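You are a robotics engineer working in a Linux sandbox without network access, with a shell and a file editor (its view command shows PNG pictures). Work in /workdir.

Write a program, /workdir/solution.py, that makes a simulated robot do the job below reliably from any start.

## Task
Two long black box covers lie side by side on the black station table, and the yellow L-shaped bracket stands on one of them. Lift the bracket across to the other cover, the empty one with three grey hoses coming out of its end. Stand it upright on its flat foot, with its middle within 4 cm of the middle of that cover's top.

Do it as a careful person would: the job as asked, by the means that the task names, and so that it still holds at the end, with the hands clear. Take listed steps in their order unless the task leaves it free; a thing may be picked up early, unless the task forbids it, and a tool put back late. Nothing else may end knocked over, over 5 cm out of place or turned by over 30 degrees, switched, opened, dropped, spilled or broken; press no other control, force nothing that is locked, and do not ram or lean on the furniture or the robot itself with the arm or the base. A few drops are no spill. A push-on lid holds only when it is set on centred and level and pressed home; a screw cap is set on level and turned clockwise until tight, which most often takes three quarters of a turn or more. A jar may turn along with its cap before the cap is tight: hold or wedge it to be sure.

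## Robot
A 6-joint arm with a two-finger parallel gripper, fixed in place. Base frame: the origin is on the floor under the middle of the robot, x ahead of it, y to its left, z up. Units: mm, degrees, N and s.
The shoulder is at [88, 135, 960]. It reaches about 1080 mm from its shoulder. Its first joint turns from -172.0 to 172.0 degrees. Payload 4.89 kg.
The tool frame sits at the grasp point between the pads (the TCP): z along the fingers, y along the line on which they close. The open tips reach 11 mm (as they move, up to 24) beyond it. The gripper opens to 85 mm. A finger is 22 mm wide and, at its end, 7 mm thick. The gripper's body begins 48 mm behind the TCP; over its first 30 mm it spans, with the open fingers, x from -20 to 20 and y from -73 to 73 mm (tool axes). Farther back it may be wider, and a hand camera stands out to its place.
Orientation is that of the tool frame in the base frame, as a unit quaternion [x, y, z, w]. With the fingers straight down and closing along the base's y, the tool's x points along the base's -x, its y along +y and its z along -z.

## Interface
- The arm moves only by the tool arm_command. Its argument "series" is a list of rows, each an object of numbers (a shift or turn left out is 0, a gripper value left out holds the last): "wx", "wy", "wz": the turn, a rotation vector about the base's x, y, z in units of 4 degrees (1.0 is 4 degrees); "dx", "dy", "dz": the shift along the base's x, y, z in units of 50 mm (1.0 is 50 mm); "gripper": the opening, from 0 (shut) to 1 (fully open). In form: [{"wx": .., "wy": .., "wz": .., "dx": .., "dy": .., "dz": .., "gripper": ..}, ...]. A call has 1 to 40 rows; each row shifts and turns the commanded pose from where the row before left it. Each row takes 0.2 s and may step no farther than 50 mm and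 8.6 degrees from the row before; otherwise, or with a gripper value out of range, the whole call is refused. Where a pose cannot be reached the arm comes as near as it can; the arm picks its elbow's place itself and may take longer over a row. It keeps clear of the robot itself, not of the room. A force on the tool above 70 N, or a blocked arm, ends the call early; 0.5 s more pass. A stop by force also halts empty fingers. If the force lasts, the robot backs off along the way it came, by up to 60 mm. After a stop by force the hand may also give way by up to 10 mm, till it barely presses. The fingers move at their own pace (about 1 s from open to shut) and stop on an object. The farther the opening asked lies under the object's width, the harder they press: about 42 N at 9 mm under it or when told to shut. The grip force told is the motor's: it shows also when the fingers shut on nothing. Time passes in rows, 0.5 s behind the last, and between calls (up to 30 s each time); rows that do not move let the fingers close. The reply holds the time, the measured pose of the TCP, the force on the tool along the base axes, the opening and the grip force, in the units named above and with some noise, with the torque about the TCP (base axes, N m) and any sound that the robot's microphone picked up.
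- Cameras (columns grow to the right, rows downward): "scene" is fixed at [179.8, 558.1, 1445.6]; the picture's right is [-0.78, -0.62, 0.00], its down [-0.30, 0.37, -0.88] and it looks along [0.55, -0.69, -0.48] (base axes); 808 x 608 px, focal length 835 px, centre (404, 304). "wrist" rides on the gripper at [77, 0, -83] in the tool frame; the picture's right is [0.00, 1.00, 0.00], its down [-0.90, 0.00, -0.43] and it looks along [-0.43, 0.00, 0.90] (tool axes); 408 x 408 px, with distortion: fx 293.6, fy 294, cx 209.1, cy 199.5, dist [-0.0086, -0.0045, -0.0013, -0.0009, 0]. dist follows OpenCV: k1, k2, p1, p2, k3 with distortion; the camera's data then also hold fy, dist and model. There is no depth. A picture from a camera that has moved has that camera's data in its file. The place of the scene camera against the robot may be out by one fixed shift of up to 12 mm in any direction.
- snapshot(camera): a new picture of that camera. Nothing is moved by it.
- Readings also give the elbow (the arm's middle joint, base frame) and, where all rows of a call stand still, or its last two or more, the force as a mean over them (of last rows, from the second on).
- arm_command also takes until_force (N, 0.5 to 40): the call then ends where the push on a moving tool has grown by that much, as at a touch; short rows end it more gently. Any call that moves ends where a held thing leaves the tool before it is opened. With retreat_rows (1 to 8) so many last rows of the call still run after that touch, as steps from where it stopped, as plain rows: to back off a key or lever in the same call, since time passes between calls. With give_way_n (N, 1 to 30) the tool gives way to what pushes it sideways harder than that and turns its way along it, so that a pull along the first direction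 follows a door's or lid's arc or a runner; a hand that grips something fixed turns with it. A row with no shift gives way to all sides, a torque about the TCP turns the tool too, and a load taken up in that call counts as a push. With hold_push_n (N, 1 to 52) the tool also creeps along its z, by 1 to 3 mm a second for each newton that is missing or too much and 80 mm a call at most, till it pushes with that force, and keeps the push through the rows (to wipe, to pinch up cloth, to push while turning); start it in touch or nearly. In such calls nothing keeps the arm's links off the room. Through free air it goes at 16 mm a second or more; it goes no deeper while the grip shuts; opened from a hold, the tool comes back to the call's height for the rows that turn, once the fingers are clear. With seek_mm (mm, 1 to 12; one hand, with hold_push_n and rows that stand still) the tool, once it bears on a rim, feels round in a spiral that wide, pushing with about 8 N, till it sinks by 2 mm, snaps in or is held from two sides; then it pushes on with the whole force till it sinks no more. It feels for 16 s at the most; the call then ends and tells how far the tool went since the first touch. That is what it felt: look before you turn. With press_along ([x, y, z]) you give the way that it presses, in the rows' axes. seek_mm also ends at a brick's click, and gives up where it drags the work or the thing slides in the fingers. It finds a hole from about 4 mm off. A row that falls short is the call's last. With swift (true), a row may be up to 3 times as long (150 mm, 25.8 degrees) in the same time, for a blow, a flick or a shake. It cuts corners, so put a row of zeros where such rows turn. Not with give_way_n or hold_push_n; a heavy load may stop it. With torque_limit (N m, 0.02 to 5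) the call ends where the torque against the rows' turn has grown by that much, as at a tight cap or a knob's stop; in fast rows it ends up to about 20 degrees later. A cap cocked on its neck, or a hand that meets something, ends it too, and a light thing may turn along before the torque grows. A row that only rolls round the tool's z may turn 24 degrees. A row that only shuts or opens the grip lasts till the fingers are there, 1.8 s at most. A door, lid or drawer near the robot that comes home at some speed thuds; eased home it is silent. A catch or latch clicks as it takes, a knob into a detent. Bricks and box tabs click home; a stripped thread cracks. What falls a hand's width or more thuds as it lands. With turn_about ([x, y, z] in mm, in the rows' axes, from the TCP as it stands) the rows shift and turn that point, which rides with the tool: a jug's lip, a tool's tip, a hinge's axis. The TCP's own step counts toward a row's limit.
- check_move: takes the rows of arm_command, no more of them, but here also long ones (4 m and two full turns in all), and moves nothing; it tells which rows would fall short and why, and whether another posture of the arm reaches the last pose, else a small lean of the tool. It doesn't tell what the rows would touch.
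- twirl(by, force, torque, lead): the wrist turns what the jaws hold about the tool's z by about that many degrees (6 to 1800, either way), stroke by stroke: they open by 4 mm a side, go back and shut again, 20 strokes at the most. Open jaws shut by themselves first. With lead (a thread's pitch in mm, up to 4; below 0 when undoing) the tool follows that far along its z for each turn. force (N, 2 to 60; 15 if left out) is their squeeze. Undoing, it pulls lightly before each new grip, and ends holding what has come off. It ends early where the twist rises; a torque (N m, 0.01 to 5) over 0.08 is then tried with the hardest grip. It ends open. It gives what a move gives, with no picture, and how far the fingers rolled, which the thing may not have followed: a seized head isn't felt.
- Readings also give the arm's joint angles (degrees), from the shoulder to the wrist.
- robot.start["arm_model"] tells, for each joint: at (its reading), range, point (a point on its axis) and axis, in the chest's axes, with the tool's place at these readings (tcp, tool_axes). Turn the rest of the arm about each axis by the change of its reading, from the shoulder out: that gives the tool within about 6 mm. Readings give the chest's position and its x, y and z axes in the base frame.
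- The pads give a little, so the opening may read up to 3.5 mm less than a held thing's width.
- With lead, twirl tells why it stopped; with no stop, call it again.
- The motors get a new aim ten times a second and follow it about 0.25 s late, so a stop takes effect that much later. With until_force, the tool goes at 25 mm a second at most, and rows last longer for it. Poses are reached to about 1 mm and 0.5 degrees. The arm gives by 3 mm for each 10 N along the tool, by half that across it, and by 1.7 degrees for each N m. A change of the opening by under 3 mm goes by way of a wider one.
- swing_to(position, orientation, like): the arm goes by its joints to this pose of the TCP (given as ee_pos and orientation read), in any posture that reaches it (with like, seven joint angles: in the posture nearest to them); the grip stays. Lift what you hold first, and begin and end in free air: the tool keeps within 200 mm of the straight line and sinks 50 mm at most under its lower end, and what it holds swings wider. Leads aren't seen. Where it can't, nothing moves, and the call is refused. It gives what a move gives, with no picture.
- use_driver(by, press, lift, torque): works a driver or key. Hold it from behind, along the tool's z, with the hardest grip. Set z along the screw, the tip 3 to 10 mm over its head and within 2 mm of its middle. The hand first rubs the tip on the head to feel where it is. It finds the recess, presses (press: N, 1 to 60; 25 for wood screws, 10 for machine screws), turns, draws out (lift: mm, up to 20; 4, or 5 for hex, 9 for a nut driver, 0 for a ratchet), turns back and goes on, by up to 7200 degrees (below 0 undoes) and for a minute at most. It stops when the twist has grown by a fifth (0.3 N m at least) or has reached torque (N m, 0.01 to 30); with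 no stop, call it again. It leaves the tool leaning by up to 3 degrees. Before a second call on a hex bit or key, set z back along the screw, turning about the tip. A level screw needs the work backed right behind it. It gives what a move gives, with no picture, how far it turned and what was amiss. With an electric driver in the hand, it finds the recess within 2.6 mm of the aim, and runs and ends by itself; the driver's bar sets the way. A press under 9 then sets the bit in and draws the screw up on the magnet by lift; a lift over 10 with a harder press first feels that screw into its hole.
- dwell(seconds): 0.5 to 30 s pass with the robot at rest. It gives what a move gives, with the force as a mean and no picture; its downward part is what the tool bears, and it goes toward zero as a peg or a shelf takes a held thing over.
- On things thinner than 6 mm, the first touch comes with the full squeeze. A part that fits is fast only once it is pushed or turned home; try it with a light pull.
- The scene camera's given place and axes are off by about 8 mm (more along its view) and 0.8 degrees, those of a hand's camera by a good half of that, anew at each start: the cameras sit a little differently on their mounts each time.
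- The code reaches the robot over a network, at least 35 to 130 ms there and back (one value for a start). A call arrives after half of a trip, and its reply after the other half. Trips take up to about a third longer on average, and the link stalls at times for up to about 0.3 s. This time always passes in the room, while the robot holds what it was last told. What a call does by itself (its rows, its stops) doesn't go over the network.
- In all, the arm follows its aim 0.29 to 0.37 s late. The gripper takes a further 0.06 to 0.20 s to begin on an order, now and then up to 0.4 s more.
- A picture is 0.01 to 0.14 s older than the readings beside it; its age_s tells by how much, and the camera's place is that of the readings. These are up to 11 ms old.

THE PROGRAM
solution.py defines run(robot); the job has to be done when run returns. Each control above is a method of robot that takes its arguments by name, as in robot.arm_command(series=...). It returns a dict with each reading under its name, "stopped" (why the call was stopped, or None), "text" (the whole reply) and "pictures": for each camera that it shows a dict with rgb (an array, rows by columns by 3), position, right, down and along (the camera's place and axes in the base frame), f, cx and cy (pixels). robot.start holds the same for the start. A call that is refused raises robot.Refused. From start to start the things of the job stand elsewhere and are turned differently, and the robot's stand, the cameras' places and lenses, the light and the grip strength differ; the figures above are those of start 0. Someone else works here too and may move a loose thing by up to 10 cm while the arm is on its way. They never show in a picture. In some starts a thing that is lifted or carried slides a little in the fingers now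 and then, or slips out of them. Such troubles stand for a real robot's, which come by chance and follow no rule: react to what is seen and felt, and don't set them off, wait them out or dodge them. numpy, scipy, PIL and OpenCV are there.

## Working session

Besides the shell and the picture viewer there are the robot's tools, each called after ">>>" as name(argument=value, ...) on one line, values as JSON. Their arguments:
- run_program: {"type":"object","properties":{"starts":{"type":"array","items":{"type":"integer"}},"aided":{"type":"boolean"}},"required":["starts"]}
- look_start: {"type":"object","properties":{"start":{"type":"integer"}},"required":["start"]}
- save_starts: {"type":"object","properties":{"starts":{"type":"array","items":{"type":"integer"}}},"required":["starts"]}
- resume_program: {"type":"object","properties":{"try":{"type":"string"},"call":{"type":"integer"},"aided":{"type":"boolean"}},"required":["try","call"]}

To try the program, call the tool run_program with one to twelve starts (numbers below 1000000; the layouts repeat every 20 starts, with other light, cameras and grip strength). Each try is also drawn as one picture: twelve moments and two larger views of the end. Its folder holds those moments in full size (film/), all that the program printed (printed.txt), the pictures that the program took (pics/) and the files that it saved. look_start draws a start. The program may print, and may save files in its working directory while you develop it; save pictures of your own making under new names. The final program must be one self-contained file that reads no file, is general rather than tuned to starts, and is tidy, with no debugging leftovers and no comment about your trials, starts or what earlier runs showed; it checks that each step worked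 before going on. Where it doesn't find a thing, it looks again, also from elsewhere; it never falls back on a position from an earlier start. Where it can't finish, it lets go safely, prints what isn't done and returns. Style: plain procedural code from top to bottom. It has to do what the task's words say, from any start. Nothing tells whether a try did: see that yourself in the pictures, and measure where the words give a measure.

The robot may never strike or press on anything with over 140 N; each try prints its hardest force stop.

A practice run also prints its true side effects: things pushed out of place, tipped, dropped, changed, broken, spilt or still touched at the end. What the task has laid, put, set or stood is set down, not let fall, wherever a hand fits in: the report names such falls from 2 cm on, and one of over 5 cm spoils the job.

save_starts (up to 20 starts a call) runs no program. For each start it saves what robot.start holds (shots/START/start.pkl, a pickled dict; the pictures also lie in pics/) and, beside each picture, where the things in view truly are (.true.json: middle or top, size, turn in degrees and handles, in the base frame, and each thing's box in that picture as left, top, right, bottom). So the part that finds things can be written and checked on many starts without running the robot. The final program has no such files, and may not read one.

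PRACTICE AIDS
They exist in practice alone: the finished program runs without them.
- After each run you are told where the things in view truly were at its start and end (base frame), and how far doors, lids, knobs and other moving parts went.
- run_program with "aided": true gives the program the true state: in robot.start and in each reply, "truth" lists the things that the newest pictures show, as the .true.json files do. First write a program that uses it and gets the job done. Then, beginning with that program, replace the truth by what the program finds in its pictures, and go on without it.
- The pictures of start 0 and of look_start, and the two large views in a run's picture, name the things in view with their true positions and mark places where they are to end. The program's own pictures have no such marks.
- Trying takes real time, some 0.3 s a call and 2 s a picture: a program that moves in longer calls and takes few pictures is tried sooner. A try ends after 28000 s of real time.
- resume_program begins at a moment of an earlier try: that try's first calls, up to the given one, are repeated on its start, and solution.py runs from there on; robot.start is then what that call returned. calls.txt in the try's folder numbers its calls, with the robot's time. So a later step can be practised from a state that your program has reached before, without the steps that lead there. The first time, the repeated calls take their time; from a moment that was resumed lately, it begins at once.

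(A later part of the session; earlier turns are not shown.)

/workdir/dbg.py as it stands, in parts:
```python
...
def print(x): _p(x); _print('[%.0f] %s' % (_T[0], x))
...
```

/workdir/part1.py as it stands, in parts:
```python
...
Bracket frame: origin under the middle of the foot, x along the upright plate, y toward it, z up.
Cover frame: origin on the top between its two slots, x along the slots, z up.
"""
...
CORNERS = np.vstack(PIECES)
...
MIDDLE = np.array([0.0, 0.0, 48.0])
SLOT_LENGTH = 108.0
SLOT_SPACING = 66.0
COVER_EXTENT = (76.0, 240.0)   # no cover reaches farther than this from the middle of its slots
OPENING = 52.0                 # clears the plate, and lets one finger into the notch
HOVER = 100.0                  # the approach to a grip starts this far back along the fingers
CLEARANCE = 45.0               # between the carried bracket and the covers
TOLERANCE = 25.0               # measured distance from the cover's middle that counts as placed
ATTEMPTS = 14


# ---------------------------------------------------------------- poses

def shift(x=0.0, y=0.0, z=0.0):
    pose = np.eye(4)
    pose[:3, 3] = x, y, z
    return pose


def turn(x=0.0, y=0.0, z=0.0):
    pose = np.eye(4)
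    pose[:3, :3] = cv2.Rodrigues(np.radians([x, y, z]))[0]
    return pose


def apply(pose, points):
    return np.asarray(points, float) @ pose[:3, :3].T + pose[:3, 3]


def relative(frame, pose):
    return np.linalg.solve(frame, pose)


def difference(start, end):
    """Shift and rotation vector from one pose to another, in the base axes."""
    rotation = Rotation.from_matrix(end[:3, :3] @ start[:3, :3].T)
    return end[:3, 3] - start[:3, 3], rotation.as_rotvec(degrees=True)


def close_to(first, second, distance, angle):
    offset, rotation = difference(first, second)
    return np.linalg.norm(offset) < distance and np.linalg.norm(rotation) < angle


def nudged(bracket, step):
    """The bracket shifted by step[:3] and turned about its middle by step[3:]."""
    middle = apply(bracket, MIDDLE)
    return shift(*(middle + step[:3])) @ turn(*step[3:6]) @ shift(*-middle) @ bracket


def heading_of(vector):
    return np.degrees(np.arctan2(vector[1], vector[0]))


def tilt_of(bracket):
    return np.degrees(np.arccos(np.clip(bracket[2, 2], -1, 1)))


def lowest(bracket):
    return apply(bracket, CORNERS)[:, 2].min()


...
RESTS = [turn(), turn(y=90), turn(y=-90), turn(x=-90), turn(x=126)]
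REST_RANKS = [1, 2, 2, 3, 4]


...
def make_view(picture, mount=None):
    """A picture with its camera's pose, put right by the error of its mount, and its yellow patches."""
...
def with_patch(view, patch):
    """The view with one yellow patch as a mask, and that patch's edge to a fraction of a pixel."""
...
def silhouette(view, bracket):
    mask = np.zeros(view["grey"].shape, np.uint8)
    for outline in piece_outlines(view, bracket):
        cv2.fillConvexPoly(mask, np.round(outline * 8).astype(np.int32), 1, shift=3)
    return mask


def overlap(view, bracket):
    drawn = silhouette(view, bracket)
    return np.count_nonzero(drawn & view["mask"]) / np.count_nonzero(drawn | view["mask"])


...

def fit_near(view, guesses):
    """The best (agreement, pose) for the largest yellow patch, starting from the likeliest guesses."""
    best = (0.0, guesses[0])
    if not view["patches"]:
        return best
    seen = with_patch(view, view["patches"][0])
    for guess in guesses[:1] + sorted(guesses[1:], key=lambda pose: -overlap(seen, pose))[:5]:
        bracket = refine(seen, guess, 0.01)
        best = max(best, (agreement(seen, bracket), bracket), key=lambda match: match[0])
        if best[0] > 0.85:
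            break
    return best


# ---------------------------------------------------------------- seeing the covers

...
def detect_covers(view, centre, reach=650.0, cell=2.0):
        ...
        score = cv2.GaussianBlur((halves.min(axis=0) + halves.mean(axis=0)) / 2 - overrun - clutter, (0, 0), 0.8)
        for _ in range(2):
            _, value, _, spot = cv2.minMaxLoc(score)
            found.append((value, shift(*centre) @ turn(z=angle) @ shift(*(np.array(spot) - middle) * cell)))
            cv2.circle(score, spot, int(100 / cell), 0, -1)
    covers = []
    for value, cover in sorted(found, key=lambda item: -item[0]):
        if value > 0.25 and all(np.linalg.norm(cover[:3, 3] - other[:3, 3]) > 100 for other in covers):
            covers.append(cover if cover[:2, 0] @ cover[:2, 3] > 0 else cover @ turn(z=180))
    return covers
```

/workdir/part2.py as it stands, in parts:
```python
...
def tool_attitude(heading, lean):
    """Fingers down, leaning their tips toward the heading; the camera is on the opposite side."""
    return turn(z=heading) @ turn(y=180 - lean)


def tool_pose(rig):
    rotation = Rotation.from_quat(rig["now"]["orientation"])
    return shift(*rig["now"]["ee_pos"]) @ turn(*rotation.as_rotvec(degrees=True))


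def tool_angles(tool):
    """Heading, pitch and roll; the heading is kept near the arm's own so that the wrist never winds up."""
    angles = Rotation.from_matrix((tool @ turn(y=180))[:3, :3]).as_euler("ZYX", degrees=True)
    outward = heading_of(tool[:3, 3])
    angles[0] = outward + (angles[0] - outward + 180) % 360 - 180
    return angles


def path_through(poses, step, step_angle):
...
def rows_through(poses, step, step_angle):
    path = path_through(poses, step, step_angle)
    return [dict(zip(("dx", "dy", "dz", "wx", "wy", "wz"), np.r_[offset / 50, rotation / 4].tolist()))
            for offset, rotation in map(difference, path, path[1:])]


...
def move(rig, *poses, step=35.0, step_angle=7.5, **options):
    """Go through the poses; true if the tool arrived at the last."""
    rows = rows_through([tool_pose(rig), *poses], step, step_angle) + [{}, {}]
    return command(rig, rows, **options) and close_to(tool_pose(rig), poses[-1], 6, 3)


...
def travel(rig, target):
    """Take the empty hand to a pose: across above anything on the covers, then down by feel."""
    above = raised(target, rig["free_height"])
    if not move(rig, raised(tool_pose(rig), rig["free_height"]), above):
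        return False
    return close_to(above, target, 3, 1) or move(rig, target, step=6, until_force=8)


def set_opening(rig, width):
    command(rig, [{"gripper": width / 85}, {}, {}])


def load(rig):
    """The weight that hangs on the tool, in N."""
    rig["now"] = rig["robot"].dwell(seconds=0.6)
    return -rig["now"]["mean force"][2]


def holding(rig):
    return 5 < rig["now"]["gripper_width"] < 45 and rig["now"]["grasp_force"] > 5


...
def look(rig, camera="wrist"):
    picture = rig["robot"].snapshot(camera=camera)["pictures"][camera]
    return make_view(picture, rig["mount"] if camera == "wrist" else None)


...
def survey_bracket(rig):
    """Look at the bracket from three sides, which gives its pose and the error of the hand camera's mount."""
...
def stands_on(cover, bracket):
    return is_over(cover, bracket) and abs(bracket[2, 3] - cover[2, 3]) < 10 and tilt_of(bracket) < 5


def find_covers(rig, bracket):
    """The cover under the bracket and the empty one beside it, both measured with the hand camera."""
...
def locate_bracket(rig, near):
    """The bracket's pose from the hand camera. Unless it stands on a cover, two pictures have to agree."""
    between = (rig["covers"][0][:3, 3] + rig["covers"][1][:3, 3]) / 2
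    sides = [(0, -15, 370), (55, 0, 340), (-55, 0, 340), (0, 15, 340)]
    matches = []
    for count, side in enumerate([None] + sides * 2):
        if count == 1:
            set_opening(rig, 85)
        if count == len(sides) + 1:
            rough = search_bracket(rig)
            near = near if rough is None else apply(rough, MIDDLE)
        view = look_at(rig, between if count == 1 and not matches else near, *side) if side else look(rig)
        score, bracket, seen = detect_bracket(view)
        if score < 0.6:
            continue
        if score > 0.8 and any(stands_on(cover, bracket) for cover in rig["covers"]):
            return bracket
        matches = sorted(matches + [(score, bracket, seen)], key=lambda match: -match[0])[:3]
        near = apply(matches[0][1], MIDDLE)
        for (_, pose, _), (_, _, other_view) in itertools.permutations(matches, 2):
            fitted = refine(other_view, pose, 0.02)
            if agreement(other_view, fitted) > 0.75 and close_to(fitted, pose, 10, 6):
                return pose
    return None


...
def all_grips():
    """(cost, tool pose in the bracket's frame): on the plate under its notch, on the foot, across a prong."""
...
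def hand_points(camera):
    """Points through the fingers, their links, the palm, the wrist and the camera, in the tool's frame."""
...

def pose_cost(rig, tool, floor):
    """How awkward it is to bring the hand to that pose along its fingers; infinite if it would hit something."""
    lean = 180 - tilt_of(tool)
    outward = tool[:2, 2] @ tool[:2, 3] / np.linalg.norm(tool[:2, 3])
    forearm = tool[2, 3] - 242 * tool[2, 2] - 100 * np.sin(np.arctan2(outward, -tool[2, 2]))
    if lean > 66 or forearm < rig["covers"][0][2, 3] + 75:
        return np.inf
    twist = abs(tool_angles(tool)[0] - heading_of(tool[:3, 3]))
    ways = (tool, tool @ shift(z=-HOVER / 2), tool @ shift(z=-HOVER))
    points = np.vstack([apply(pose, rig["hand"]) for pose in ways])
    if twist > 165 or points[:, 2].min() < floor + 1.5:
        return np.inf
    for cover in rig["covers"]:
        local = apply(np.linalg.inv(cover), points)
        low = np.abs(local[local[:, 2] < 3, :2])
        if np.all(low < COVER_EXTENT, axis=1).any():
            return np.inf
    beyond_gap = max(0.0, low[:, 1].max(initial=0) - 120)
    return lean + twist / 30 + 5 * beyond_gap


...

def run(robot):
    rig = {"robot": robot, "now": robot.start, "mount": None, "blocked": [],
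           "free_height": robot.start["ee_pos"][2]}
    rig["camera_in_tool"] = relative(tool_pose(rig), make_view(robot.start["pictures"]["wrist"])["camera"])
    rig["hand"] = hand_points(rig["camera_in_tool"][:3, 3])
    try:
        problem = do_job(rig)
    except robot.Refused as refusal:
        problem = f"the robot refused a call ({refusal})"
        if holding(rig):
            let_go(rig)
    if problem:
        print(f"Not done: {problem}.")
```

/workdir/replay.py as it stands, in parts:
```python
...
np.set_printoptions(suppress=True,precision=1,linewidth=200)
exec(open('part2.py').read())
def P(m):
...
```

View /workdir/z.png

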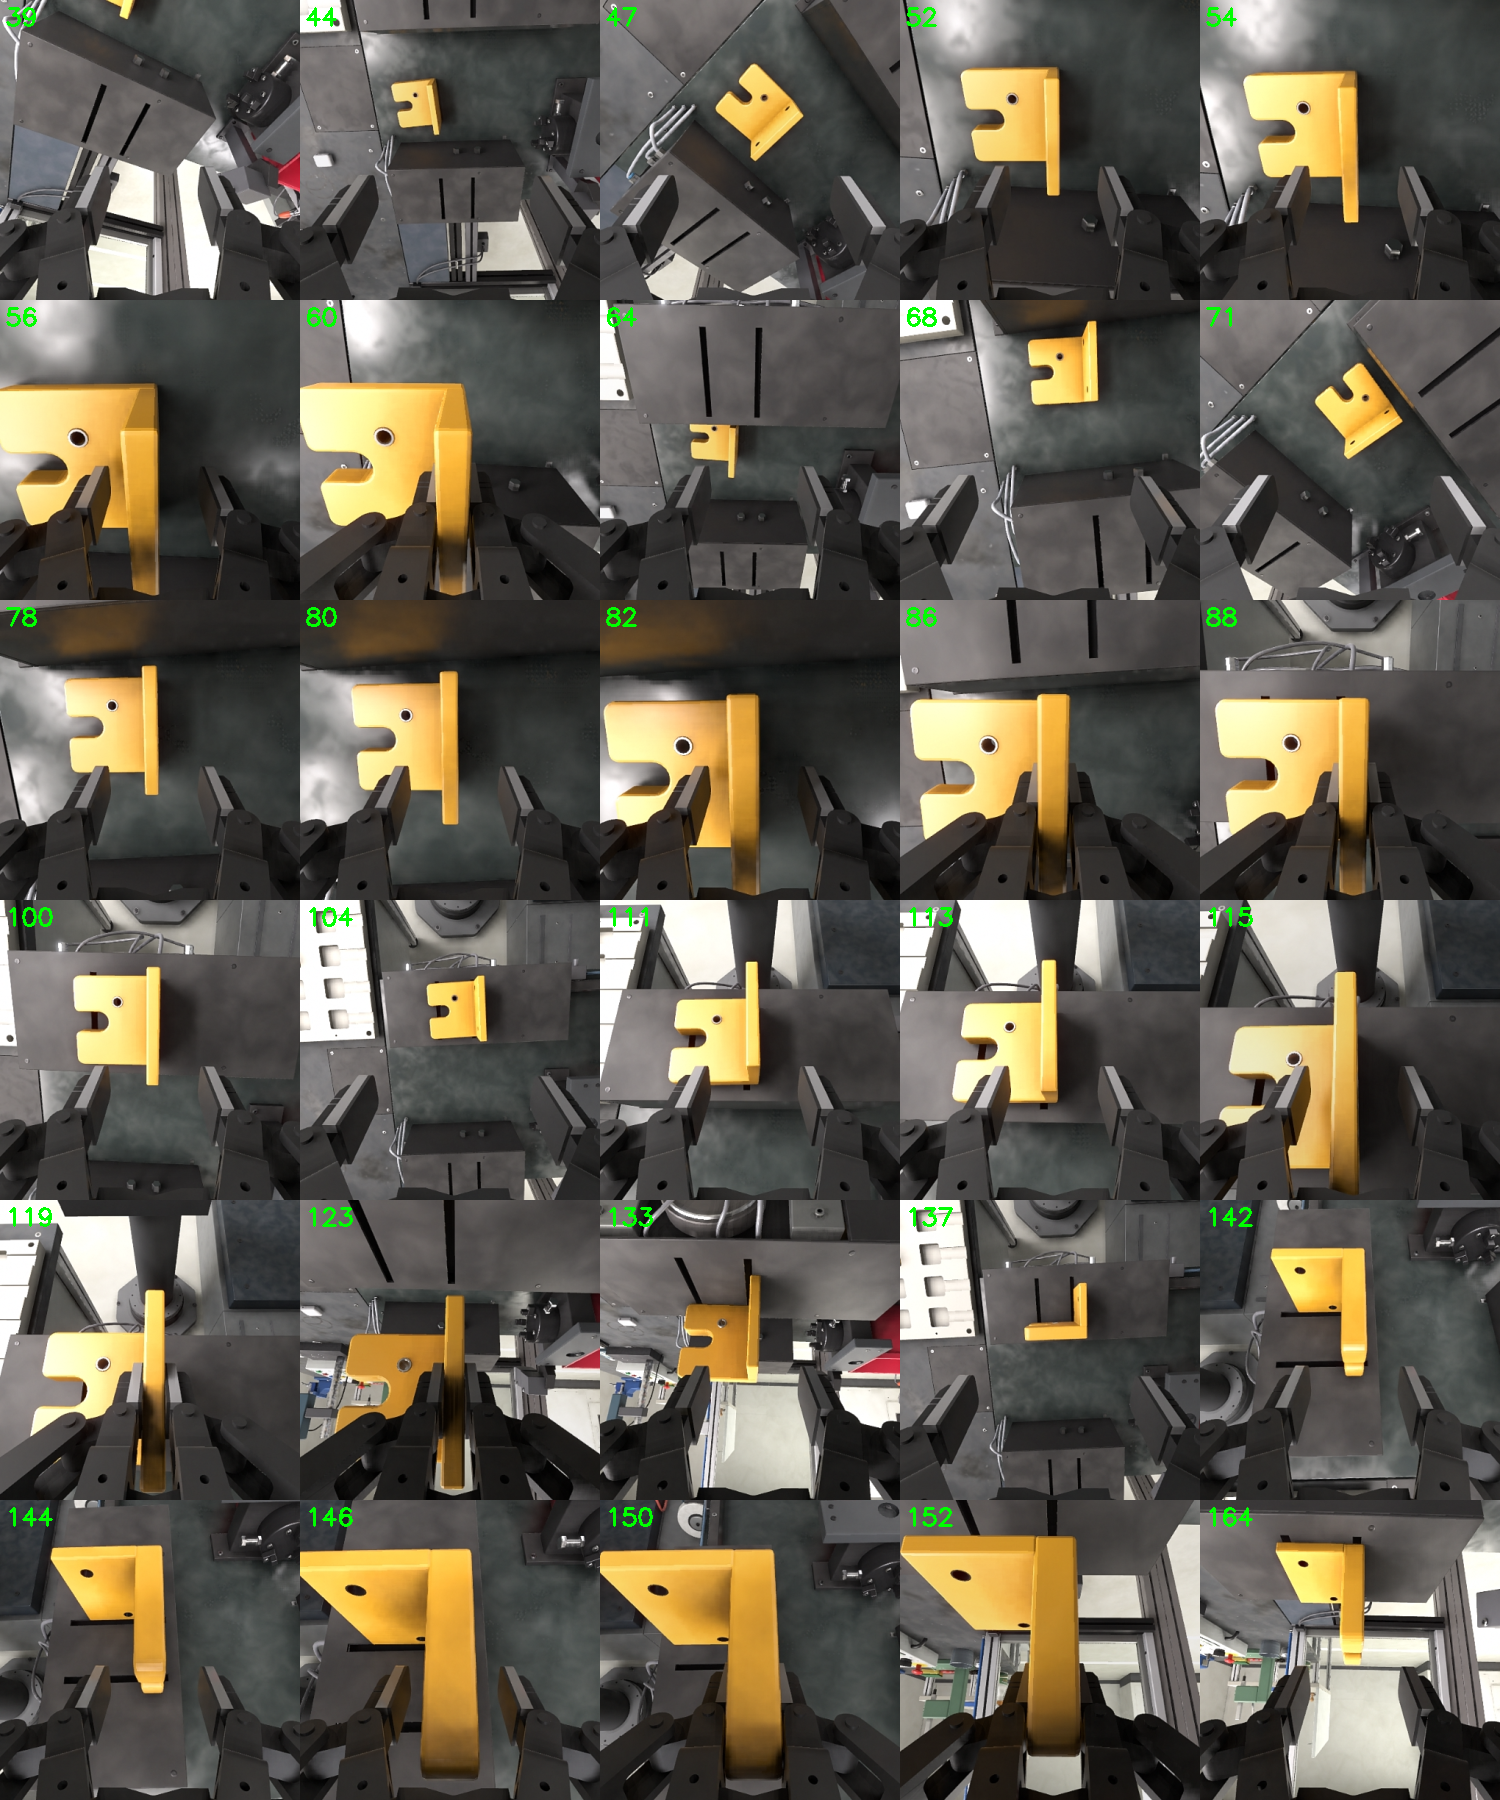

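```bash
cd /workdir && cat > t2.py <<'E'
from part1 import *
import pickle,re,glob,sys
np.set_printoptions(suppress=True,precision=2,linewidth=200)
def poses(line):
    out=[]
    for a,b in re.findall(r'P\[([^\]]*)\]\[([^\]]*)\]',line):
        P=shift(*map(float,a.split())); P[:3,:3]=Rotation.from_euler('ZYX',list(map(float,b.split())),degrees=True).as_matrix(); out.append(P)
    return out
def stray(view,bracket,s):
    drawn=np.any([silhouette(view,bracket@shift(*d)) for d in itertools.product((-s,s),repeat=3)],axis=0)
    return np.count_nonzero(view['mask'][~drawn])/np.count_nonzero(view['mask']), overlap(view,bracket)
rng=np.random.default_rng(0)
for run in sorted(glob.glob('runs/005*'))+sorted(glob.glob('runs/004*')):
    L=pickle.load(open(run+'/log.pkl','rb')); snaps=[i for i,(n,k,r) in enumerate(L) if n=='snapshot']
    j=0;B=None;held=False;out=[]
    for line in open(run+'/dbg.txt'):
        if 'fit_mount' in line: B,M=poses(line)
        if 'pick -> True' in line: held=True
        if 'detect_covers' in line: j+=1
        if 'detect_bracket' in line:
            j+=1; held=False
            if poses(line): B=poses(line)[0]
        if 'fit_near' in line:
            v=make_view(L[snaps[j]][2]['pictures']['wrist'],M); j+=1
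            if not v['patches']: out.append('none');continue
            v=with_patch(v,v['patches'][0])
            if held: out.append('H%.2f'%stray(v,poses(line)[0],1.5)[0]);continue
            miss=[np.mean([stray(v,shift(d*np.cos(a),d*np.sin(a))@B,5)[0]<0.03 for a in np.arange(0,6.28,.393)]) for d in (12,20,40)]
            out.append('%.2f/%.2f%s'%(*stray(v,B,5),np.array(miss) if any(miss) else ''))
    print(run[5:],' '.join(out))
E
python t2.py
```

```text
005_start13 0.00/0.88[0.31 0.   0.  ] 0.00/0.88[0.38 0.12 0.  ] 0.00/0.77[0.44 0.19 0.06] H0.00 H0.00
005_start14 0.00/0.93[0.38 0.   0.  ] 0.00/0.94[0.38 0.06 0.  ] 0.00/0.92[0.31 0.12 0.12] H0.00 H0.00
005_start15 0.00/0.92[0.19 0.   0.  ] 0.00/0.92[0.19 0.   0.  ] 0.02/0.85[0.19 0.06 0.06] H0.00 0.00/0.93[0.06 0.   0.  ] 0.00/0.92[0.12 0.   0.  ] 0.00/0.86[0.25 0.06 0.  ] H0.00 0.00/0.92 0.01/0.89 0.00/0.79[0.12 0.   0.  ] H0.00 H0.00 0.00/0.85[0.19 0.   0.  ] 0.00/0.82[0.25 0.   0.  ] 0.00/0.58[0.31 0.   0.  ] H0.00 H0.00 0.00/0.91[0.25 0.   0.  ] 0.00/0.89[0.19 0.   0.  ] 0.00/0.85[0.19 0.   0.  ] H0.00 H0.01
005_start16 0.81/0.09 0.00/0.96[0.19 0.   0.  ] 0.00/0.97[0.19 0.   0.  ] 0.00/0.93[0.25 0.12 0.06] H0.00 H0.00
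005_start17 0.00/0.98[0.19 0.   0.  ] 0.00/0.98[0.19 0.   0.  ] 0.00/0.88[0.25 0.12 0.  ] H0.00 H0.00 0.00/0.97[0.19 0.   0.  ] 0.00/0.97[0.19 0.   0.  ] 0.01/0.89[0.19 0.12 0.06] H0.00 H0.00
005_start18 0.00/0.95[0.25 0.   0.  ] 0.00/0.94[0.25 0.06 0.  ] 0.00/0.91[0.25 0.12 0.12] 0.00/0.97[0.25 0.   0.  ] 0.00/0.97[0.25 0.06 0.  ] 0.00/0.93[0.25 0.12 0.06] H0.00 0.00/0.81[0.5 0.  0. ] 0.00/0.76[0.5 0.  0. ] 0.00/0.70[0.75 0.   0.  ] 0.00/0.81[0.56 0.   0.  ] 0.00/0.79[0.5 0.  0. ] 0.00/0.68[0.75 0.   0.  ] H0.00
005_start19 0.00/0.96[0.19 0.   0.  ] 0.00/0.96[0.19 0.   0.  ] 0.00/0.95[0.25 0.12 0.06] H0.00 H0.00
005_start23 0.00/0.93[0.31 0.06 0.  ] 0.00/0.93[0.31 0.12 0.  ] 0.00/0.88[0.31 0.19 0.06] H0.00 H0.00
005_start25 0.00/0.93[0.19 0.   0.  ] 0.00/0.91[0.31 0.   0.  ] 0.00/0.84[0.38 0.12 0.06] H0.00 H0.00
005_start30 0.00/0.93[0.19 0.   0.  ] 0.00/0.93[0.25 0.   0.  ] 0.00/0.82[0.25 0.12 0.06] H0.00 H0.00
005_start43 0.00/0.93[0.38 0.   0.  ] 0.00/0.93[0.38 0.06 0.  ] 0.00/0.92[0.44 0.19 0.06] H0.00 H0.00
005_start63 0.00/0.93[0.31 0.06 0.  ] 0.00/0.93[0.31 0.12 0.  ] 0.00/0.91[0.31 0.19 0.06] H0.00 H0.00
004_start10 0.48/0.26[0.   0.   0.12] 0.00/0.96[0.25 0.   0.  ] 0.00/0.88[0.25 0.12 0.06] H0.00 H0.00
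004_start11 0.00/0.97[0.19 0.   0.  ] 0.00/0.87[0.31 0.12 0.06] H0.00 H0.00
004_start12 0.68/0.13 0.00/0.97[0.19 0.   0.  ] 0.00/0.93[0.19 0.12 0.06] H0.00 H0.00
004_start3 0.00/0.94[0.38 0.06 0.  ] 0.01/0.92[0.31 0.19 0.06] H0.00 H0.00
004_start6 0.00/0.98[0.19 0.06 0.  ] 0.40/0.31[0.   0.   0.06] 0.00/0.96[0.19 0.   0.  ] 0.00/0.92[0.25 0.12 0.06] H0.00 H0.00
004_start7 0.00/0.89[0.38 0.   0.  ] 0.02/0.82[0.38 0.19 0.06] H0.00 H0.00
004_start8 0.00/0.97[0.19 0.   0.  ] 0.00/0.94[0.25 0.19 0.06] H0.00 H0.00
004_start9 0.00/0.93[0.38 0.   0.  ] 0.00/0.89[0.38 0.12 0.06] H0.00 H0.00
```

```bash
cd /workdir && python - <<'E'
s=open('part1.py').read()
a=s.index('SLOT_LENGTH ='); b=s.index('# ---------------------------------------------------------------- poses')
s=s[:a]+'''SLOT_LENGTH = 108.0
SLOT_SPACING = 66.0
SLOT_OFFSET = 4.0              # the slots lie this far beyond a cover's centre line
COVER_EXTENT = (76.0, 240.0)   # no cover reaches farther than this from its frame's origin
COVER_HEIGHT = 130.0
OPENING = 52.0                 # clears the plate, and lets one finger into the notch
HOVER = 100.0                  # the approach to a grip starts this far back along the fingers
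CLEARANCE = 45.0               # of the carried bracket above the covers
SKIM = 20.0                    # of the carried bracket above the table, between the covers
TOLERANCE = 25.0               # measured distance from the cover's middle that counts as placed
REGRIP_COST = 300.0            # planning costs are in degrees of the hand's lean
ATTEMPTS = 18


'''+s[b:]
s=s.replace('REST_RANKS = [1, 2, 2, 3, 4]\n','')
a=s.index('def fit_near'); b=s.index('# ---------------------------------------------------------------- seeing the covers')
s=s[:a]+'''def shows(view, bracket, slack):
    """Whether the largest yellow patch is the bracket within that many mm of this pose, even if partly hidden."""
    if not view["patches"]:
        return False
    seen = with_patch(view, view["patches"][0])
    drawn = [silhouette(seen, bracket @ shift(*offset)) for offset in itertools.product((-slack, slack), repeat=3)]
    stray = np.count_nonzero(seen["mask"][~np.any(drawn, axis=0)])
    return stray < 0.05 * np.count_nonzero(seen["mask"]) and overlap(seen, bracket) > 0.3


'''+s[a:]
s=s.replace('''            covers.append(cover if cover[:2, 0] @ cover[:2, 3] > 0 else cover @ turn(z=180))
''','''            covers.append(cover @ turn(z=0 if cover[:2, 0] @ cover[:2, 3] > 0 else 180) @ shift(-SLOT_OFFSET))
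''')
s=s.replace("Cover frame: origin on the top between its two slots, x along the slots, z up.","Cover frame: origin on the top between its two slots, x along the slots away from the robot, z up.")
open('part1.py','w').write(s)

s=open('part2.py').read()
a=s.index('def pose_cost'); b=s.index('def run(robot)')
s=s[:a]+'''def hits_cover(rig, points):
    for cover in rig["covers"]:
        local = apply(np.linalg.inv(cover), points)
        if np.all(np.abs(local[local[:, 2] < 3, :2]) < COVER_EXTENT, axis=1).any():
            return True
    return False


def on_table(rig, bracket):
    return lowest(bracket) < rig["table"][2, 3] + SKIM


def pose_cost(rig, tool, floor):
    """How awkward it is to bring the hand to that pose along its fingers; infinite if it would hit something."""
    lean = 180 - tilt_of(tool)
    outward = tool[:2, 2] @ tool[:2, 3] / np.linalg.norm(tool[:2, 3])
    forearm = tool[2, 3] - 242 * tool[2, 2] - 100 * np.sin(np.arctan2(outward, -tool[2, 2]))
    if lean > 66 or forearm < rig["covers"][0][2, 3] + 75:
        return np.inf
    twist = abs(tool_angles(tool)[0] - heading_of(tool[:3, 3]))
    points = np.vstack([apply(tool @ shift(z=-back), rig["hand"]) for back in (0, HOVER / 2, HOVER)])
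    if twist > 165 or points[:, 2].min() < floor + 1.5 or hits_cover(rig, points):
        return np.inf
    local = apply(np.linalg.inv(rig["table"]), points)
    along_gap = np.abs(local[local[:, 2] < COVER_HEIGHT + 15, 1]).max(initial=0)
    return lean + twist / 30 + 5 * max(0.0, along_gap - 150)


def staging_places(rig):
    """(cost, pose) for each way to lay the bracket on the table between the covers, where it cannot fall off.

    The cost counts the regrips that it then takes to get the bracket upright.
    """
    attitudes = [turn(z=yaw) @ rest @ shift(*-MIDDLE) for rest in RESTS for yaw in (0, 90, 180, 270)]
    places = [rig["table"] @ shift(z=-lowest(attitude)) @ attitude for attitude in attitudes]
    fits = np.array([[cost + pose_cost(rig, place @ grip, lowest(place)) for cost, grip in rig["grips"]]
                     for place in places])
    costs = np.array([50 * abs(attitude[0, 0]) if tilt_of(attitude) < 5 else np.inf for attitude in attitudes])
    for _ in RESTS:
        best_with_grip = (fits + costs[:, None]).min(axis=0)
        costs = np.minimum(costs, REGRIP_COST + (fits + best_with_grip).min(axis=1))
    return list(zip(REGRIP_COST + costs, places))


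def glide(grip, origin, place, level):
    """Tool poses that take the held bracket from over one pose to over another, its lowest point at that level."""
    brackets = [tool @ np.linalg.inv(grip) for tool in path_through([origin @ grip, place @ grip], 1000, 30)]
    middles = np.linspace(apply(origin, MIDDLE), apply(place, MIDDLE), len(brackets))
    return [shift(*(middle - apply(bracket, MIDDLE))[:2], level - lowest(bracket)) @ bracket @ grip
            for bracket, middle in zip(brackets, middles)]


def low_glide(rig, grip, origin, place):
    """The lowest glide that passes the covers; the bracket may start in touch with one."""
    points = np.vstack([rig["hand"], apply(np.linalg.inv(grip), MIDDLE + 0.8 * (CORNERS - MIDDLE))])
    for level in itertools.count(lowest(origin) + SKIM, SKIM):
        poses = glide(grip, origin, place, level)
        if not any(hits_cover(rig, apply(tool, points)) for tool in path_through(poses, 20, 10)):
            return poses


def carry_route(rig, grip, origin, place):
    """The tool's way with the bracket: the poses that it passes by feel, then those above the covers."""
    by_feel = []
    if on_table(rig, origin):
        centred = shift(*(rig["table"][:3, 3] - apply(origin, MIDDLE))[:2]) @ origin
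        by_feel, origin = low_glide(rig, grip, origin, centred), centred
        if on_table(rig, place):
            return by_feel + low_glide(rig, grip, origin, place), []
    across = glide(grip, origin, place, rig["covers"][1][2, 3] + CLEARANCE)
    return by_feel + across[:1], across[1:]


def plan_transfer(rig, bracket):
    """The cheapest (grip, place) within reach: the goal if a firm grip serves both ends, else a staging place."""
    goal = rig["covers"][1]
    places = [(0, goal), (0, goal @ turn(z=180))] + rig["stages"]
    options = []
    for index, (grip_cost, grip) in enumerate(rig["grips"]):
        taking = pose_cost(rig, bracket @ grip, lowest(bracket))
        taking += sum(cost for cost, tool in rig["failed"] if close_to(bracket @ grip, tool, 25, 20))
        for place_cost, place in places if taking < np.inf else []:
            risk = grip_cost * (1 if on_table(rig, place) else 20)
            turning = np.abs(tool_angles(place @ grip) - tool_angles(bracket @ grip)).sum() / 20
            options.append((taking + risk + turning + place_cost + pose_cost(rig, place @ grip, lowest(place)),
                            index, place))
    out_of_reach = set()
    for cost, index, place in sorted(options, key=lambda option: option[0]):
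        if cost == np.inf or index in out_of_reach:
            continue
        grip = rig["grips"][index][1]
        by_feel, across = carry_route(rig, grip, bracket, place)
        way_in = [bracket @ grip @ shift(z=-HOVER), bracket @ grip]
        with_reserve = [shift(*0.005 * tool[:2, 3]) @ tool for tool in across]
        if reachable(rig, *way_in, *by_feel, *with_reserve, place @ grip, place @ grip @ shift(z=-HOVER)):
            return grip, place
        if not reachable(rig, *way_in, by_feel[0]):
            out_of_reach.add(index)
    return None


# ---------------------------------------------------------------- handling

def withdraw(rig):
    """Open the hand and draw it back along its fingers."""
    set_opening(rig, OPENING)
    move(rig, tool_pose(rig) @ shift(z=-HOVER - 10), step=20)


def pick(rig, bracket, grip):
    """Approach in stages, check after each that the bracket is still there, and close. Gives what went wrong."""
    set_opening(rig, OPENING)
    for back in (HOVER, 0.66 * HOVER, 0):
        target = bracket @ grip @ shift(z=-back)
        arrived = travel(rig, target) if back == HOVER else move(rig, target, step=5, until_force=6)
        if not shows(look(rig), bracket, 5):
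            rig["failed"].append((20 if arrived else 200, bracket @ grip))
            return "the bracket does not show where it was"
        if not arrived:
            rig["failed"].append((400, bracket @ grip))
            return "the hand was stopped on its way to the bracket"
    set_opening(rig, 0)
    if not holding(rig):
        rig["failed"].append((200, bracket @ grip))
        return "the fingers shut without a hold"
    return None


def measure_grip(rig, grip):
    """The tool's pose in the held bracket's frame as the hand camera sees it; it may have slid or swung."""
    tool, view = tool_pose(rig), look(rig)
    guesses = [shift(z=-sink) @ tool @ shift(z=10) @ turn(y=sign * swing) @ shift(z=-10) @ np.linalg.inv(grip)
               for sink in (0, 15, 30) for swing in range(0, 121, 12) for sign in (1, -1) if swing or sign > 0]
    score, bracket = fit_near(view, guesses)
    seen = relative(bracket, tool)
    between_pads = seen[:3, 1] @ grip[:3, 1] > 0.98 and abs(relative(grip, seen)[1, 3]) < 8
    return seen if score > 0.45 and between_pads and shows(view, bracket, 1.5) else grip


def lower_until_borne(rig, depth):
    """Lower the held bracket, by about that much at most, until what is under it takes its weight."""
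    bottom = shift(z=-depth) @ tool_pose(rig)
    for _ in range(4):
        move(rig, bottom, step=3, until_force=8)
        for _ in range(3):
            if load(rig) < 1.2:
                return True
            move(rig, shift(z=-1.5) @ tool_pose(rig))
        if tool_pose(rig)[2, 3] < bottom[2, 3]:
            break
    return load(rig) < 1.2


def set_down(rig, grip, place):
    """Level the held bracket over the place, as far as room and reach allow, and stand it there."""
    levelling = difference(tool_pose(rig), place @ grip)[1]
    for share in (0.0, 0.5, 1.0):
        bracket = nudged(place, np.r_[0, 0, 0, -share * levelling])
        standing = shift(z=lowest(place) - lowest(bracket)) @ bracket @ grip
        above = shift(z=12) @ standing
        if pose_cost(rig, above, lowest(place)) < np.inf and reachable(rig, above):
            move(rig, above, step=5, step_angle=3, until_force=8)
            break
    return lower_until_borne(rig, max(0.0, tool_pose(rig)[2, 3] - standing[2, 3]) + 15)


def let_go(rig):
    """Put whatever is still held down where it is, and take the hand away."""
    if holding(rig) and load(rig) > 2:
        lower_until_borne(rig, 250)
    withdraw(rig)


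def transfer(rig, grip, place):
    """Lift the gripped bracket, carry it over and set it down. Gives what went wrong."""
    taken = tool_pose(rig)
    origin = taken @ np.linalg.inv(grip)
    by_feel, across = carry_route(rig, grip, origin, place)
    if not move(rig, *by_feel, step=5, step_angle=4, until_force=20) and holding(rig):
        rig["failed"].append((200, taken))
        return "the lifted bracket met something"
    if load(rig) < 2:
        return "the bracket slipped during the lift"
    actual = measure_grip(rig, grip)
    if across and not close_to(actual, grip, 12, 15):
        rig["failed"].append((10, taken))
        below = by_feel[-1] @ np.linalg.inv(grip)
        set_down(rig, actual, shift(z=lowest(origin) - lowest(below)) @ below)
        return "the bracket slid in the fingers and was put back down"
    if across:
        arrived = move(rig, *across, step=25, step_angle=6)
        if not holding(rig):
            return "the bracket slipped out of the fingers on the way"
        if not (arrived or move(rig, across[-1], step=5, step_angle=4, until_force=20)):
            return "the carried bracket met something"
        actual = measure_grip(rig, actual)
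    return None if set_down(rig, actual, place) else "nothing took the bracket's weight where it was lowered"


# ---------------------------------------------------------------- the job

def do_job(rig):
    """Gives None when the bracket stands on the goal, else what is not done."""
    bracket = survey_bracket(rig)
    if bracket is None:
        return "the yellow bracket was not found"
    rig["free_height"] = bracket[2, 3] + 148
    rig["covers"] = find_covers(rig, bracket)
    if rig["covers"] is None:
        return "the empty cover was not found"
    home, goal = rig["covers"]
    rig["table"] = goal @ shift(relative(goal, home)[0, 3] / 2, 0, -COVER_HEIGHT)
    rig["stages"] = staging_places(rig)
    for _ in range(ATTEMPTS):
        plan = plan_transfer(rig, bracket)
        if plan is None:
            return "no safe grip reaches the bracket as it lies"
        grip, place = plan
        trouble = pick(rig, bracket, grip)
        if trouble is None:
            trouble = transfer(rig, grip, place)
            bracket = tool_pose(rig) @ np.linalg.inv(grip)
        if trouble:
            print(f"Looking again: {trouble}.")
        if close_to(tool_pose(rig), bracket @ grip, HOVER - 10, 15):
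            let_go(rig)
        bracket = locate_bracket(rig, apply(bracket, MIDDLE))
        if bracket is None:
            return "the bracket is lost from view"
        distance = np.linalg.norm(relative(goal, bracket)[:2, 3])
        if stands_on(goal, bracket) and distance < TOLERANCE:
            print(f"Done: the bracket stands {distance:.0f} mm from the middle of the other cover.")
            return None
    return f"the bracket does not stand on the other cover after {ATTEMPTS} attempts"


'''+s[b:]
s=s.replace('"blocked": [],','"grips": all_grips(), "failed": [],')
s=s.replace('''    between = (rig["covers"][0][:3, 3] + rig["covers"][1][:3, 3]) / 2
''','''    between = apply(rig["table"], (0, 0, COVER_HEIGHT))
''')
open('part2.py','w').write(s)
E
cat > simplan.py <<'E'
import time,collections,sys
exec(open('part1.py').read()+open('part2.py').read())
np.set_printoptions(suppress=True,precision=1,linewidth=200)
def ok(T):
    W=T[:3,3]-242*T[:3,2]-[60,0,960]; r=np.hypot(*W[:2]); th=np.arctan2(W[1],W[0])-np.arcsin(134/r)
    n=np.array([-np.sin(th),np.cos(th),0]); a=np.cross(T[:3,2],n); a/=np.linalg.norm(a)
    W1=W-100*a-134*n
    return np.linalg.norm(W1)<815
calls=[0]
def reachable(rig,*poses):
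    calls[0]+=1
    assert len(rows_through([shift(700,0,1100)@tool_attitude(55,0),*poses],400,45))<=40
    return all(ok(T) for T in poses)
def mkrig(X,Y):
    goal=shift(X,Y,880);home=shift(X-385,Y,880)
    rig=dict(covers=(home,goal),grips=all_grips(),failed=[],hand=hand_points(np.array([77.,0,-83])))
    rig["table"] = goal @ shift(relative(goal, home)[0, 3] / 2, 0, -COVER_HEIGHT)
    t=time.time();rig['stages']=staging_places(rig);print('stages',time.time()-t,np.array([c for c,p in rig['stages']]).reshape(len(RESTS),-1))
    return rig
NAMES='UEEBT'
def name(B): return NAMES[int(np.argmax([B[2,:3]@R[2,:3] for R in RESTS]))]
def gname(rig,g): return {0:'p',20:'f'}.get([c for c,x in rig['grips'] if x is g][0],'r')
def seq(rig,B):
    out=name(B)
    for _ in range(7):
        p=plan_transfer(rig,B)
        if p is None: return out+' STUCK'
        bf,ac=carry_route(rig,p[0],B,p[1])
        h=max(lowest(t@np.linalg.inv(p[0])) for t in bf)-750
        B=p[1]
        if not on_table(rig,B): return out+' -%s%.0f> goal'%(gname(rig,p[0]),180-tilt_of(B@p[0]))
        out+=' -%s%s> %s'%(gname(rig,p[0]),'' if h<45 else '^',name(B))
    return out+' LOOP'
if __name__=='__main__':
  rng=np.random.default_rng(1)
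  for X,Y in ((1040,20),(990,-30)):
    rig=mkrig(X,Y); C=collections.Counter(); stuck=[]
    for it in range(int(sys.argv[1])):
        k=rng.integers(5); yaw=rng.uniform(0,360);A=turn(z=yaw)@RESTS[k]@shift(*-MIDDLE); P=apply(A,CORNERS)
        lo,hi=-121-P[:,0].min(),120-P[:,0].max(); x=np.clip(rng.uniform(lo-15,hi+15),lo,hi); y=rng.uniform(-110,110)
        s=seq(rig,rig['table']@shift(x,y,-lowest(A))@A); C[s]+=1
        if 'STUCK' in s: stuck.append((NAMES[k],round(yaw),round(x-lo),round(hi-x)))
    for k in range(5):
        for c in (0,1):
            for yaw in range(10,360,45):
                A=turn(z=yaw)@RESTS[k]@shift(*-MIDDLE); C[['home ','goal '][c]+seq(rig,rig['covers'][c]@shift(0,50,-lowest(A))@A)]+=1
    for s,n in sorted(C.items()): print(n,s)
    print(sorted(stuck))
E
time python simplan.py 200
```

```text
stages 0.11219549179077148 [[ 350.   300.   350.   300. ]
 [1472.8 1169.8 1472.6 1169.7]
 [1472.7 1169.7 1472.7 1169.7]
 [2698.6 2355.5 2698.7 2355.6]
 [   inf    inf    inf    inf]]
27 B -f> B -f> E -p> E -p> U -p25> goal
1 B -f> E -p> E -p> U -p25> goal
3 B -f^> B -f> E -p> E -p> U -p25> goal
1 B -f^> E -p> E -p> U -p25> goal
5 B STUCK
15 E -f> E -p60> goal
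20 E -f> E -p> U -p25> goal
12 E -p60> goal
19 E -p> E -p60> goal
21 E -p> E -p> U -p25> goal
1 E -p> U -p25> goal
1 E -p^> U -p25> goal
45 T STUCK
15 U -p25> goal
6 U -p> U -p25> goal
6 U -r> U -p25> goal
1 U -r> U -p> U -p25> goal
1 U STUCK
1 goal B -f^> B -f> E -p> E -p> U -p25> goal
4 goal B -f^> E -p> E -p> U -p25> goal
3 goal B STUCK
1 goal E -f^> E -p> E -p60> goal
3 goal E -f^> E -p> E -p> U -p25> goal
6 goal E -p^> U -p25> goal
6 goal E STUCK
8 goal T STUCK
3 goal U -p25> goal
1 goal U -p35> goal
1 goal U -p45> goal
1 goal U -p60> goal
1 goal U -r^> U -p> U -p25> goal
1 goal U STUCK
2 home B -f^> E -p> E -p60> goal
6 home B -f^> E -p> E -p> U -p25> goal
12 home E -p45> goal
2 home E -p60> goal
2 home E -p^> U -p25> goal
2 home T -r^> U -p> U -p25> goal
6 home T STUCK
8 home U -p25> goal
[('B', 82, 111, 22), ('B', 104, 107, 19), ('B', 248, 17, 100), ('B', 258, 29, 99), ('B', 274, 0, 139), ('T', 9, 0, 124), ('T', 19, 14, 93), ('T', 20, 37, 68), ('T', 22, 70, 33), ('T', 23, 94, 8), ('T', 33, 61, 30), ('T', 34, 57, 33), ('T', 53, 82, 1), ('T', 57, 71, 12), ('T', 72, 62, 30), ('T', 77, 7, 90), ('T', 88, 27, 85), ('T', 88, 95, 18), ('T', 98, 31, 72), ('T', 99, 0, 102), ('T', 111, 32, 57), ('T', 135, 21, 63), ('T', 158, 69, 34), ('T', 174, 127, 2), ('T', 178, 72, 65), ('T', 179, 15, 123), ('T', 189, 8, 115), ('T', 195, 42, 71), ('T', 202, 102, 0), ('T', 207, 2, 96), ('T', 223, 14, 71), ('T', 224, 0, 84), ('T', 225, 64, 20), ('T', 230, 0, 83), ('T', 234, 51, 32), ('T', 243, 51, 35), ('T', 243, 68, 17), ('T', 258, 26, 72), ('T', 263, 43, 62), ('T', 264, 11, 96), ('T', 274, 7, 102), ('T', 275, 81, 27), ('T', 283, 31, 66), ('T', 285, 70, 26), ('T', 285, 80, 15), ('T', 289, 8, 83), ('T', 321, 34, 53), ('T', 329, 48, 44), ('T', 347, 24, 92), ('T', 356, 108, 24), ('U', 91, 6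, 152)]
stages 0.11182904243469238 [[ 350.   300.   350.   300. ]
 [1472.7 1169.6 1472.7 1169.7]
 [1472.5 1169.8 1472.8 1169.6]
 [2698.6 2355.4 2698.4 2355.5]
 [   inf    inf    inf    inf]]
16 B -f> B -f> E -p> E -p60> goal
4 B -f> E -p> E -p60> goal
1 B -f^> B -f> E -p> E -p60> goal
5 B -f^> E -p> E -p60> goal
6 B STUCK
19 E -f> E -p60> goal
2 E -p45> goal
27 E -p60> goal
25 E -p> E -p60> goal
3 E STUCK
53 T STUCK
21 U -p15> goal
3 U -p25> goal
8 U -r> U -p15> goal
5 U -r> U -p> U -p15> goal
2 U STUCK
7 goal B -f^> E -p> E -p60> goal
1 goal B STUCK
2 goal E -f^> E -p60> goal
3 goal E -f^> E -p> E -p60> goal
7 goal E -p^> U -p15> goal
4 goal E STUCK
1 goal T -r^> U -p> U -p15> goal
7 goal T STUCK
4 goal U -p15> goal
1 goal U -p25> goal
1 goal U -p35> goal
1 goal U -p60> goal
1 goal U -r^> U -p> U -p15> goal
8 home B -f^> E -p> E -p60> goal
14 home E -p45> goal
2 home E -p^> U -p15> goal
4 home T -r^> U -p> U -p15> goal
4 home T STUCK
8 home U -p15> goal
[('B', 74, 76, 46), ('B', 243, 0, 112), ('B', 271, 10, 134), ('B', 272, 0, 142), ('B', 281, 0, 129), ('B', 295, 13, 101), ('E', 134, 150, 11), ('E', 283, 0, 159), ('E', 307, 15, 153), ('T', 12, 12, 106), ('T', 13, 0, 117), ('T', 22, 27, 77), ('T', 30, 24, 70), ('T', 39, 71, 16), ('T', 47, 37, 46), ('T', 53, 0, 83), ('T', 54, 8, 75), ('T', 65, 0, 87), ('T', 85, 0, 108), ('T', 86, 31, 78), ('T', 93, 2, 109), ('T', 95, 31, 76), ('T', 108, 42, 50), ('T', 110, 61, 30), ('T', 115, 71, 16), ('T', 129, 41, 42), ('T', 138, 0, 85), ('T', 139, 4, 81), ('T', 143, 10, 78), ('T', 164, 70, 41), ('T', 167, 117, 0), ('T', 168, 86, 32), ('T', 169, 119, 0), ('T', 178, 96, 42), ('T', 185, 42, 90), ('T', 185, 78, 54), ('T', 187, 127, 0), ('T', 190, 71, 51), ('T', 212, 92, 0), ('T', 230, 21, 61), ('T', 231, 48, 35), ('T', 237, 0, 83), ('T', 239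, 84, 0), ('T', 246, 10, 78), ('T', 254, 8, 86), ('T', 272, 67, 44), ('T', 289, 34, 58), ('T', 297, 58, 27), ('T', 298, 61, 24), ('T', 298, 69, 16), ('T', 302, 0, 84), ('T', 310, 31, 52), ('T', 311, 29, 54), ('T', 321, 87, 0), ('T', 324, 44, 44), ('T', 325, 18, 71), ('T', 326, 90, 0), ('T', 329, 3, 90), ('T', 344, 78, 33), ('T', 345, 18, 96), ('T', 346, 42, 73), ('T', 360, 140, 0), ('U', 265, 150, 0), ('U', 272, 155, 0)]/workdir/simplan.py:26: UserWarning: Gimbal lock detected. Setting third angle to zero since it is not possible to uniquely determine all angles.
  p=plan_transfer(rig,B)

real	1m19.951s
user	1m20.015s
sys	0m0.062s
```

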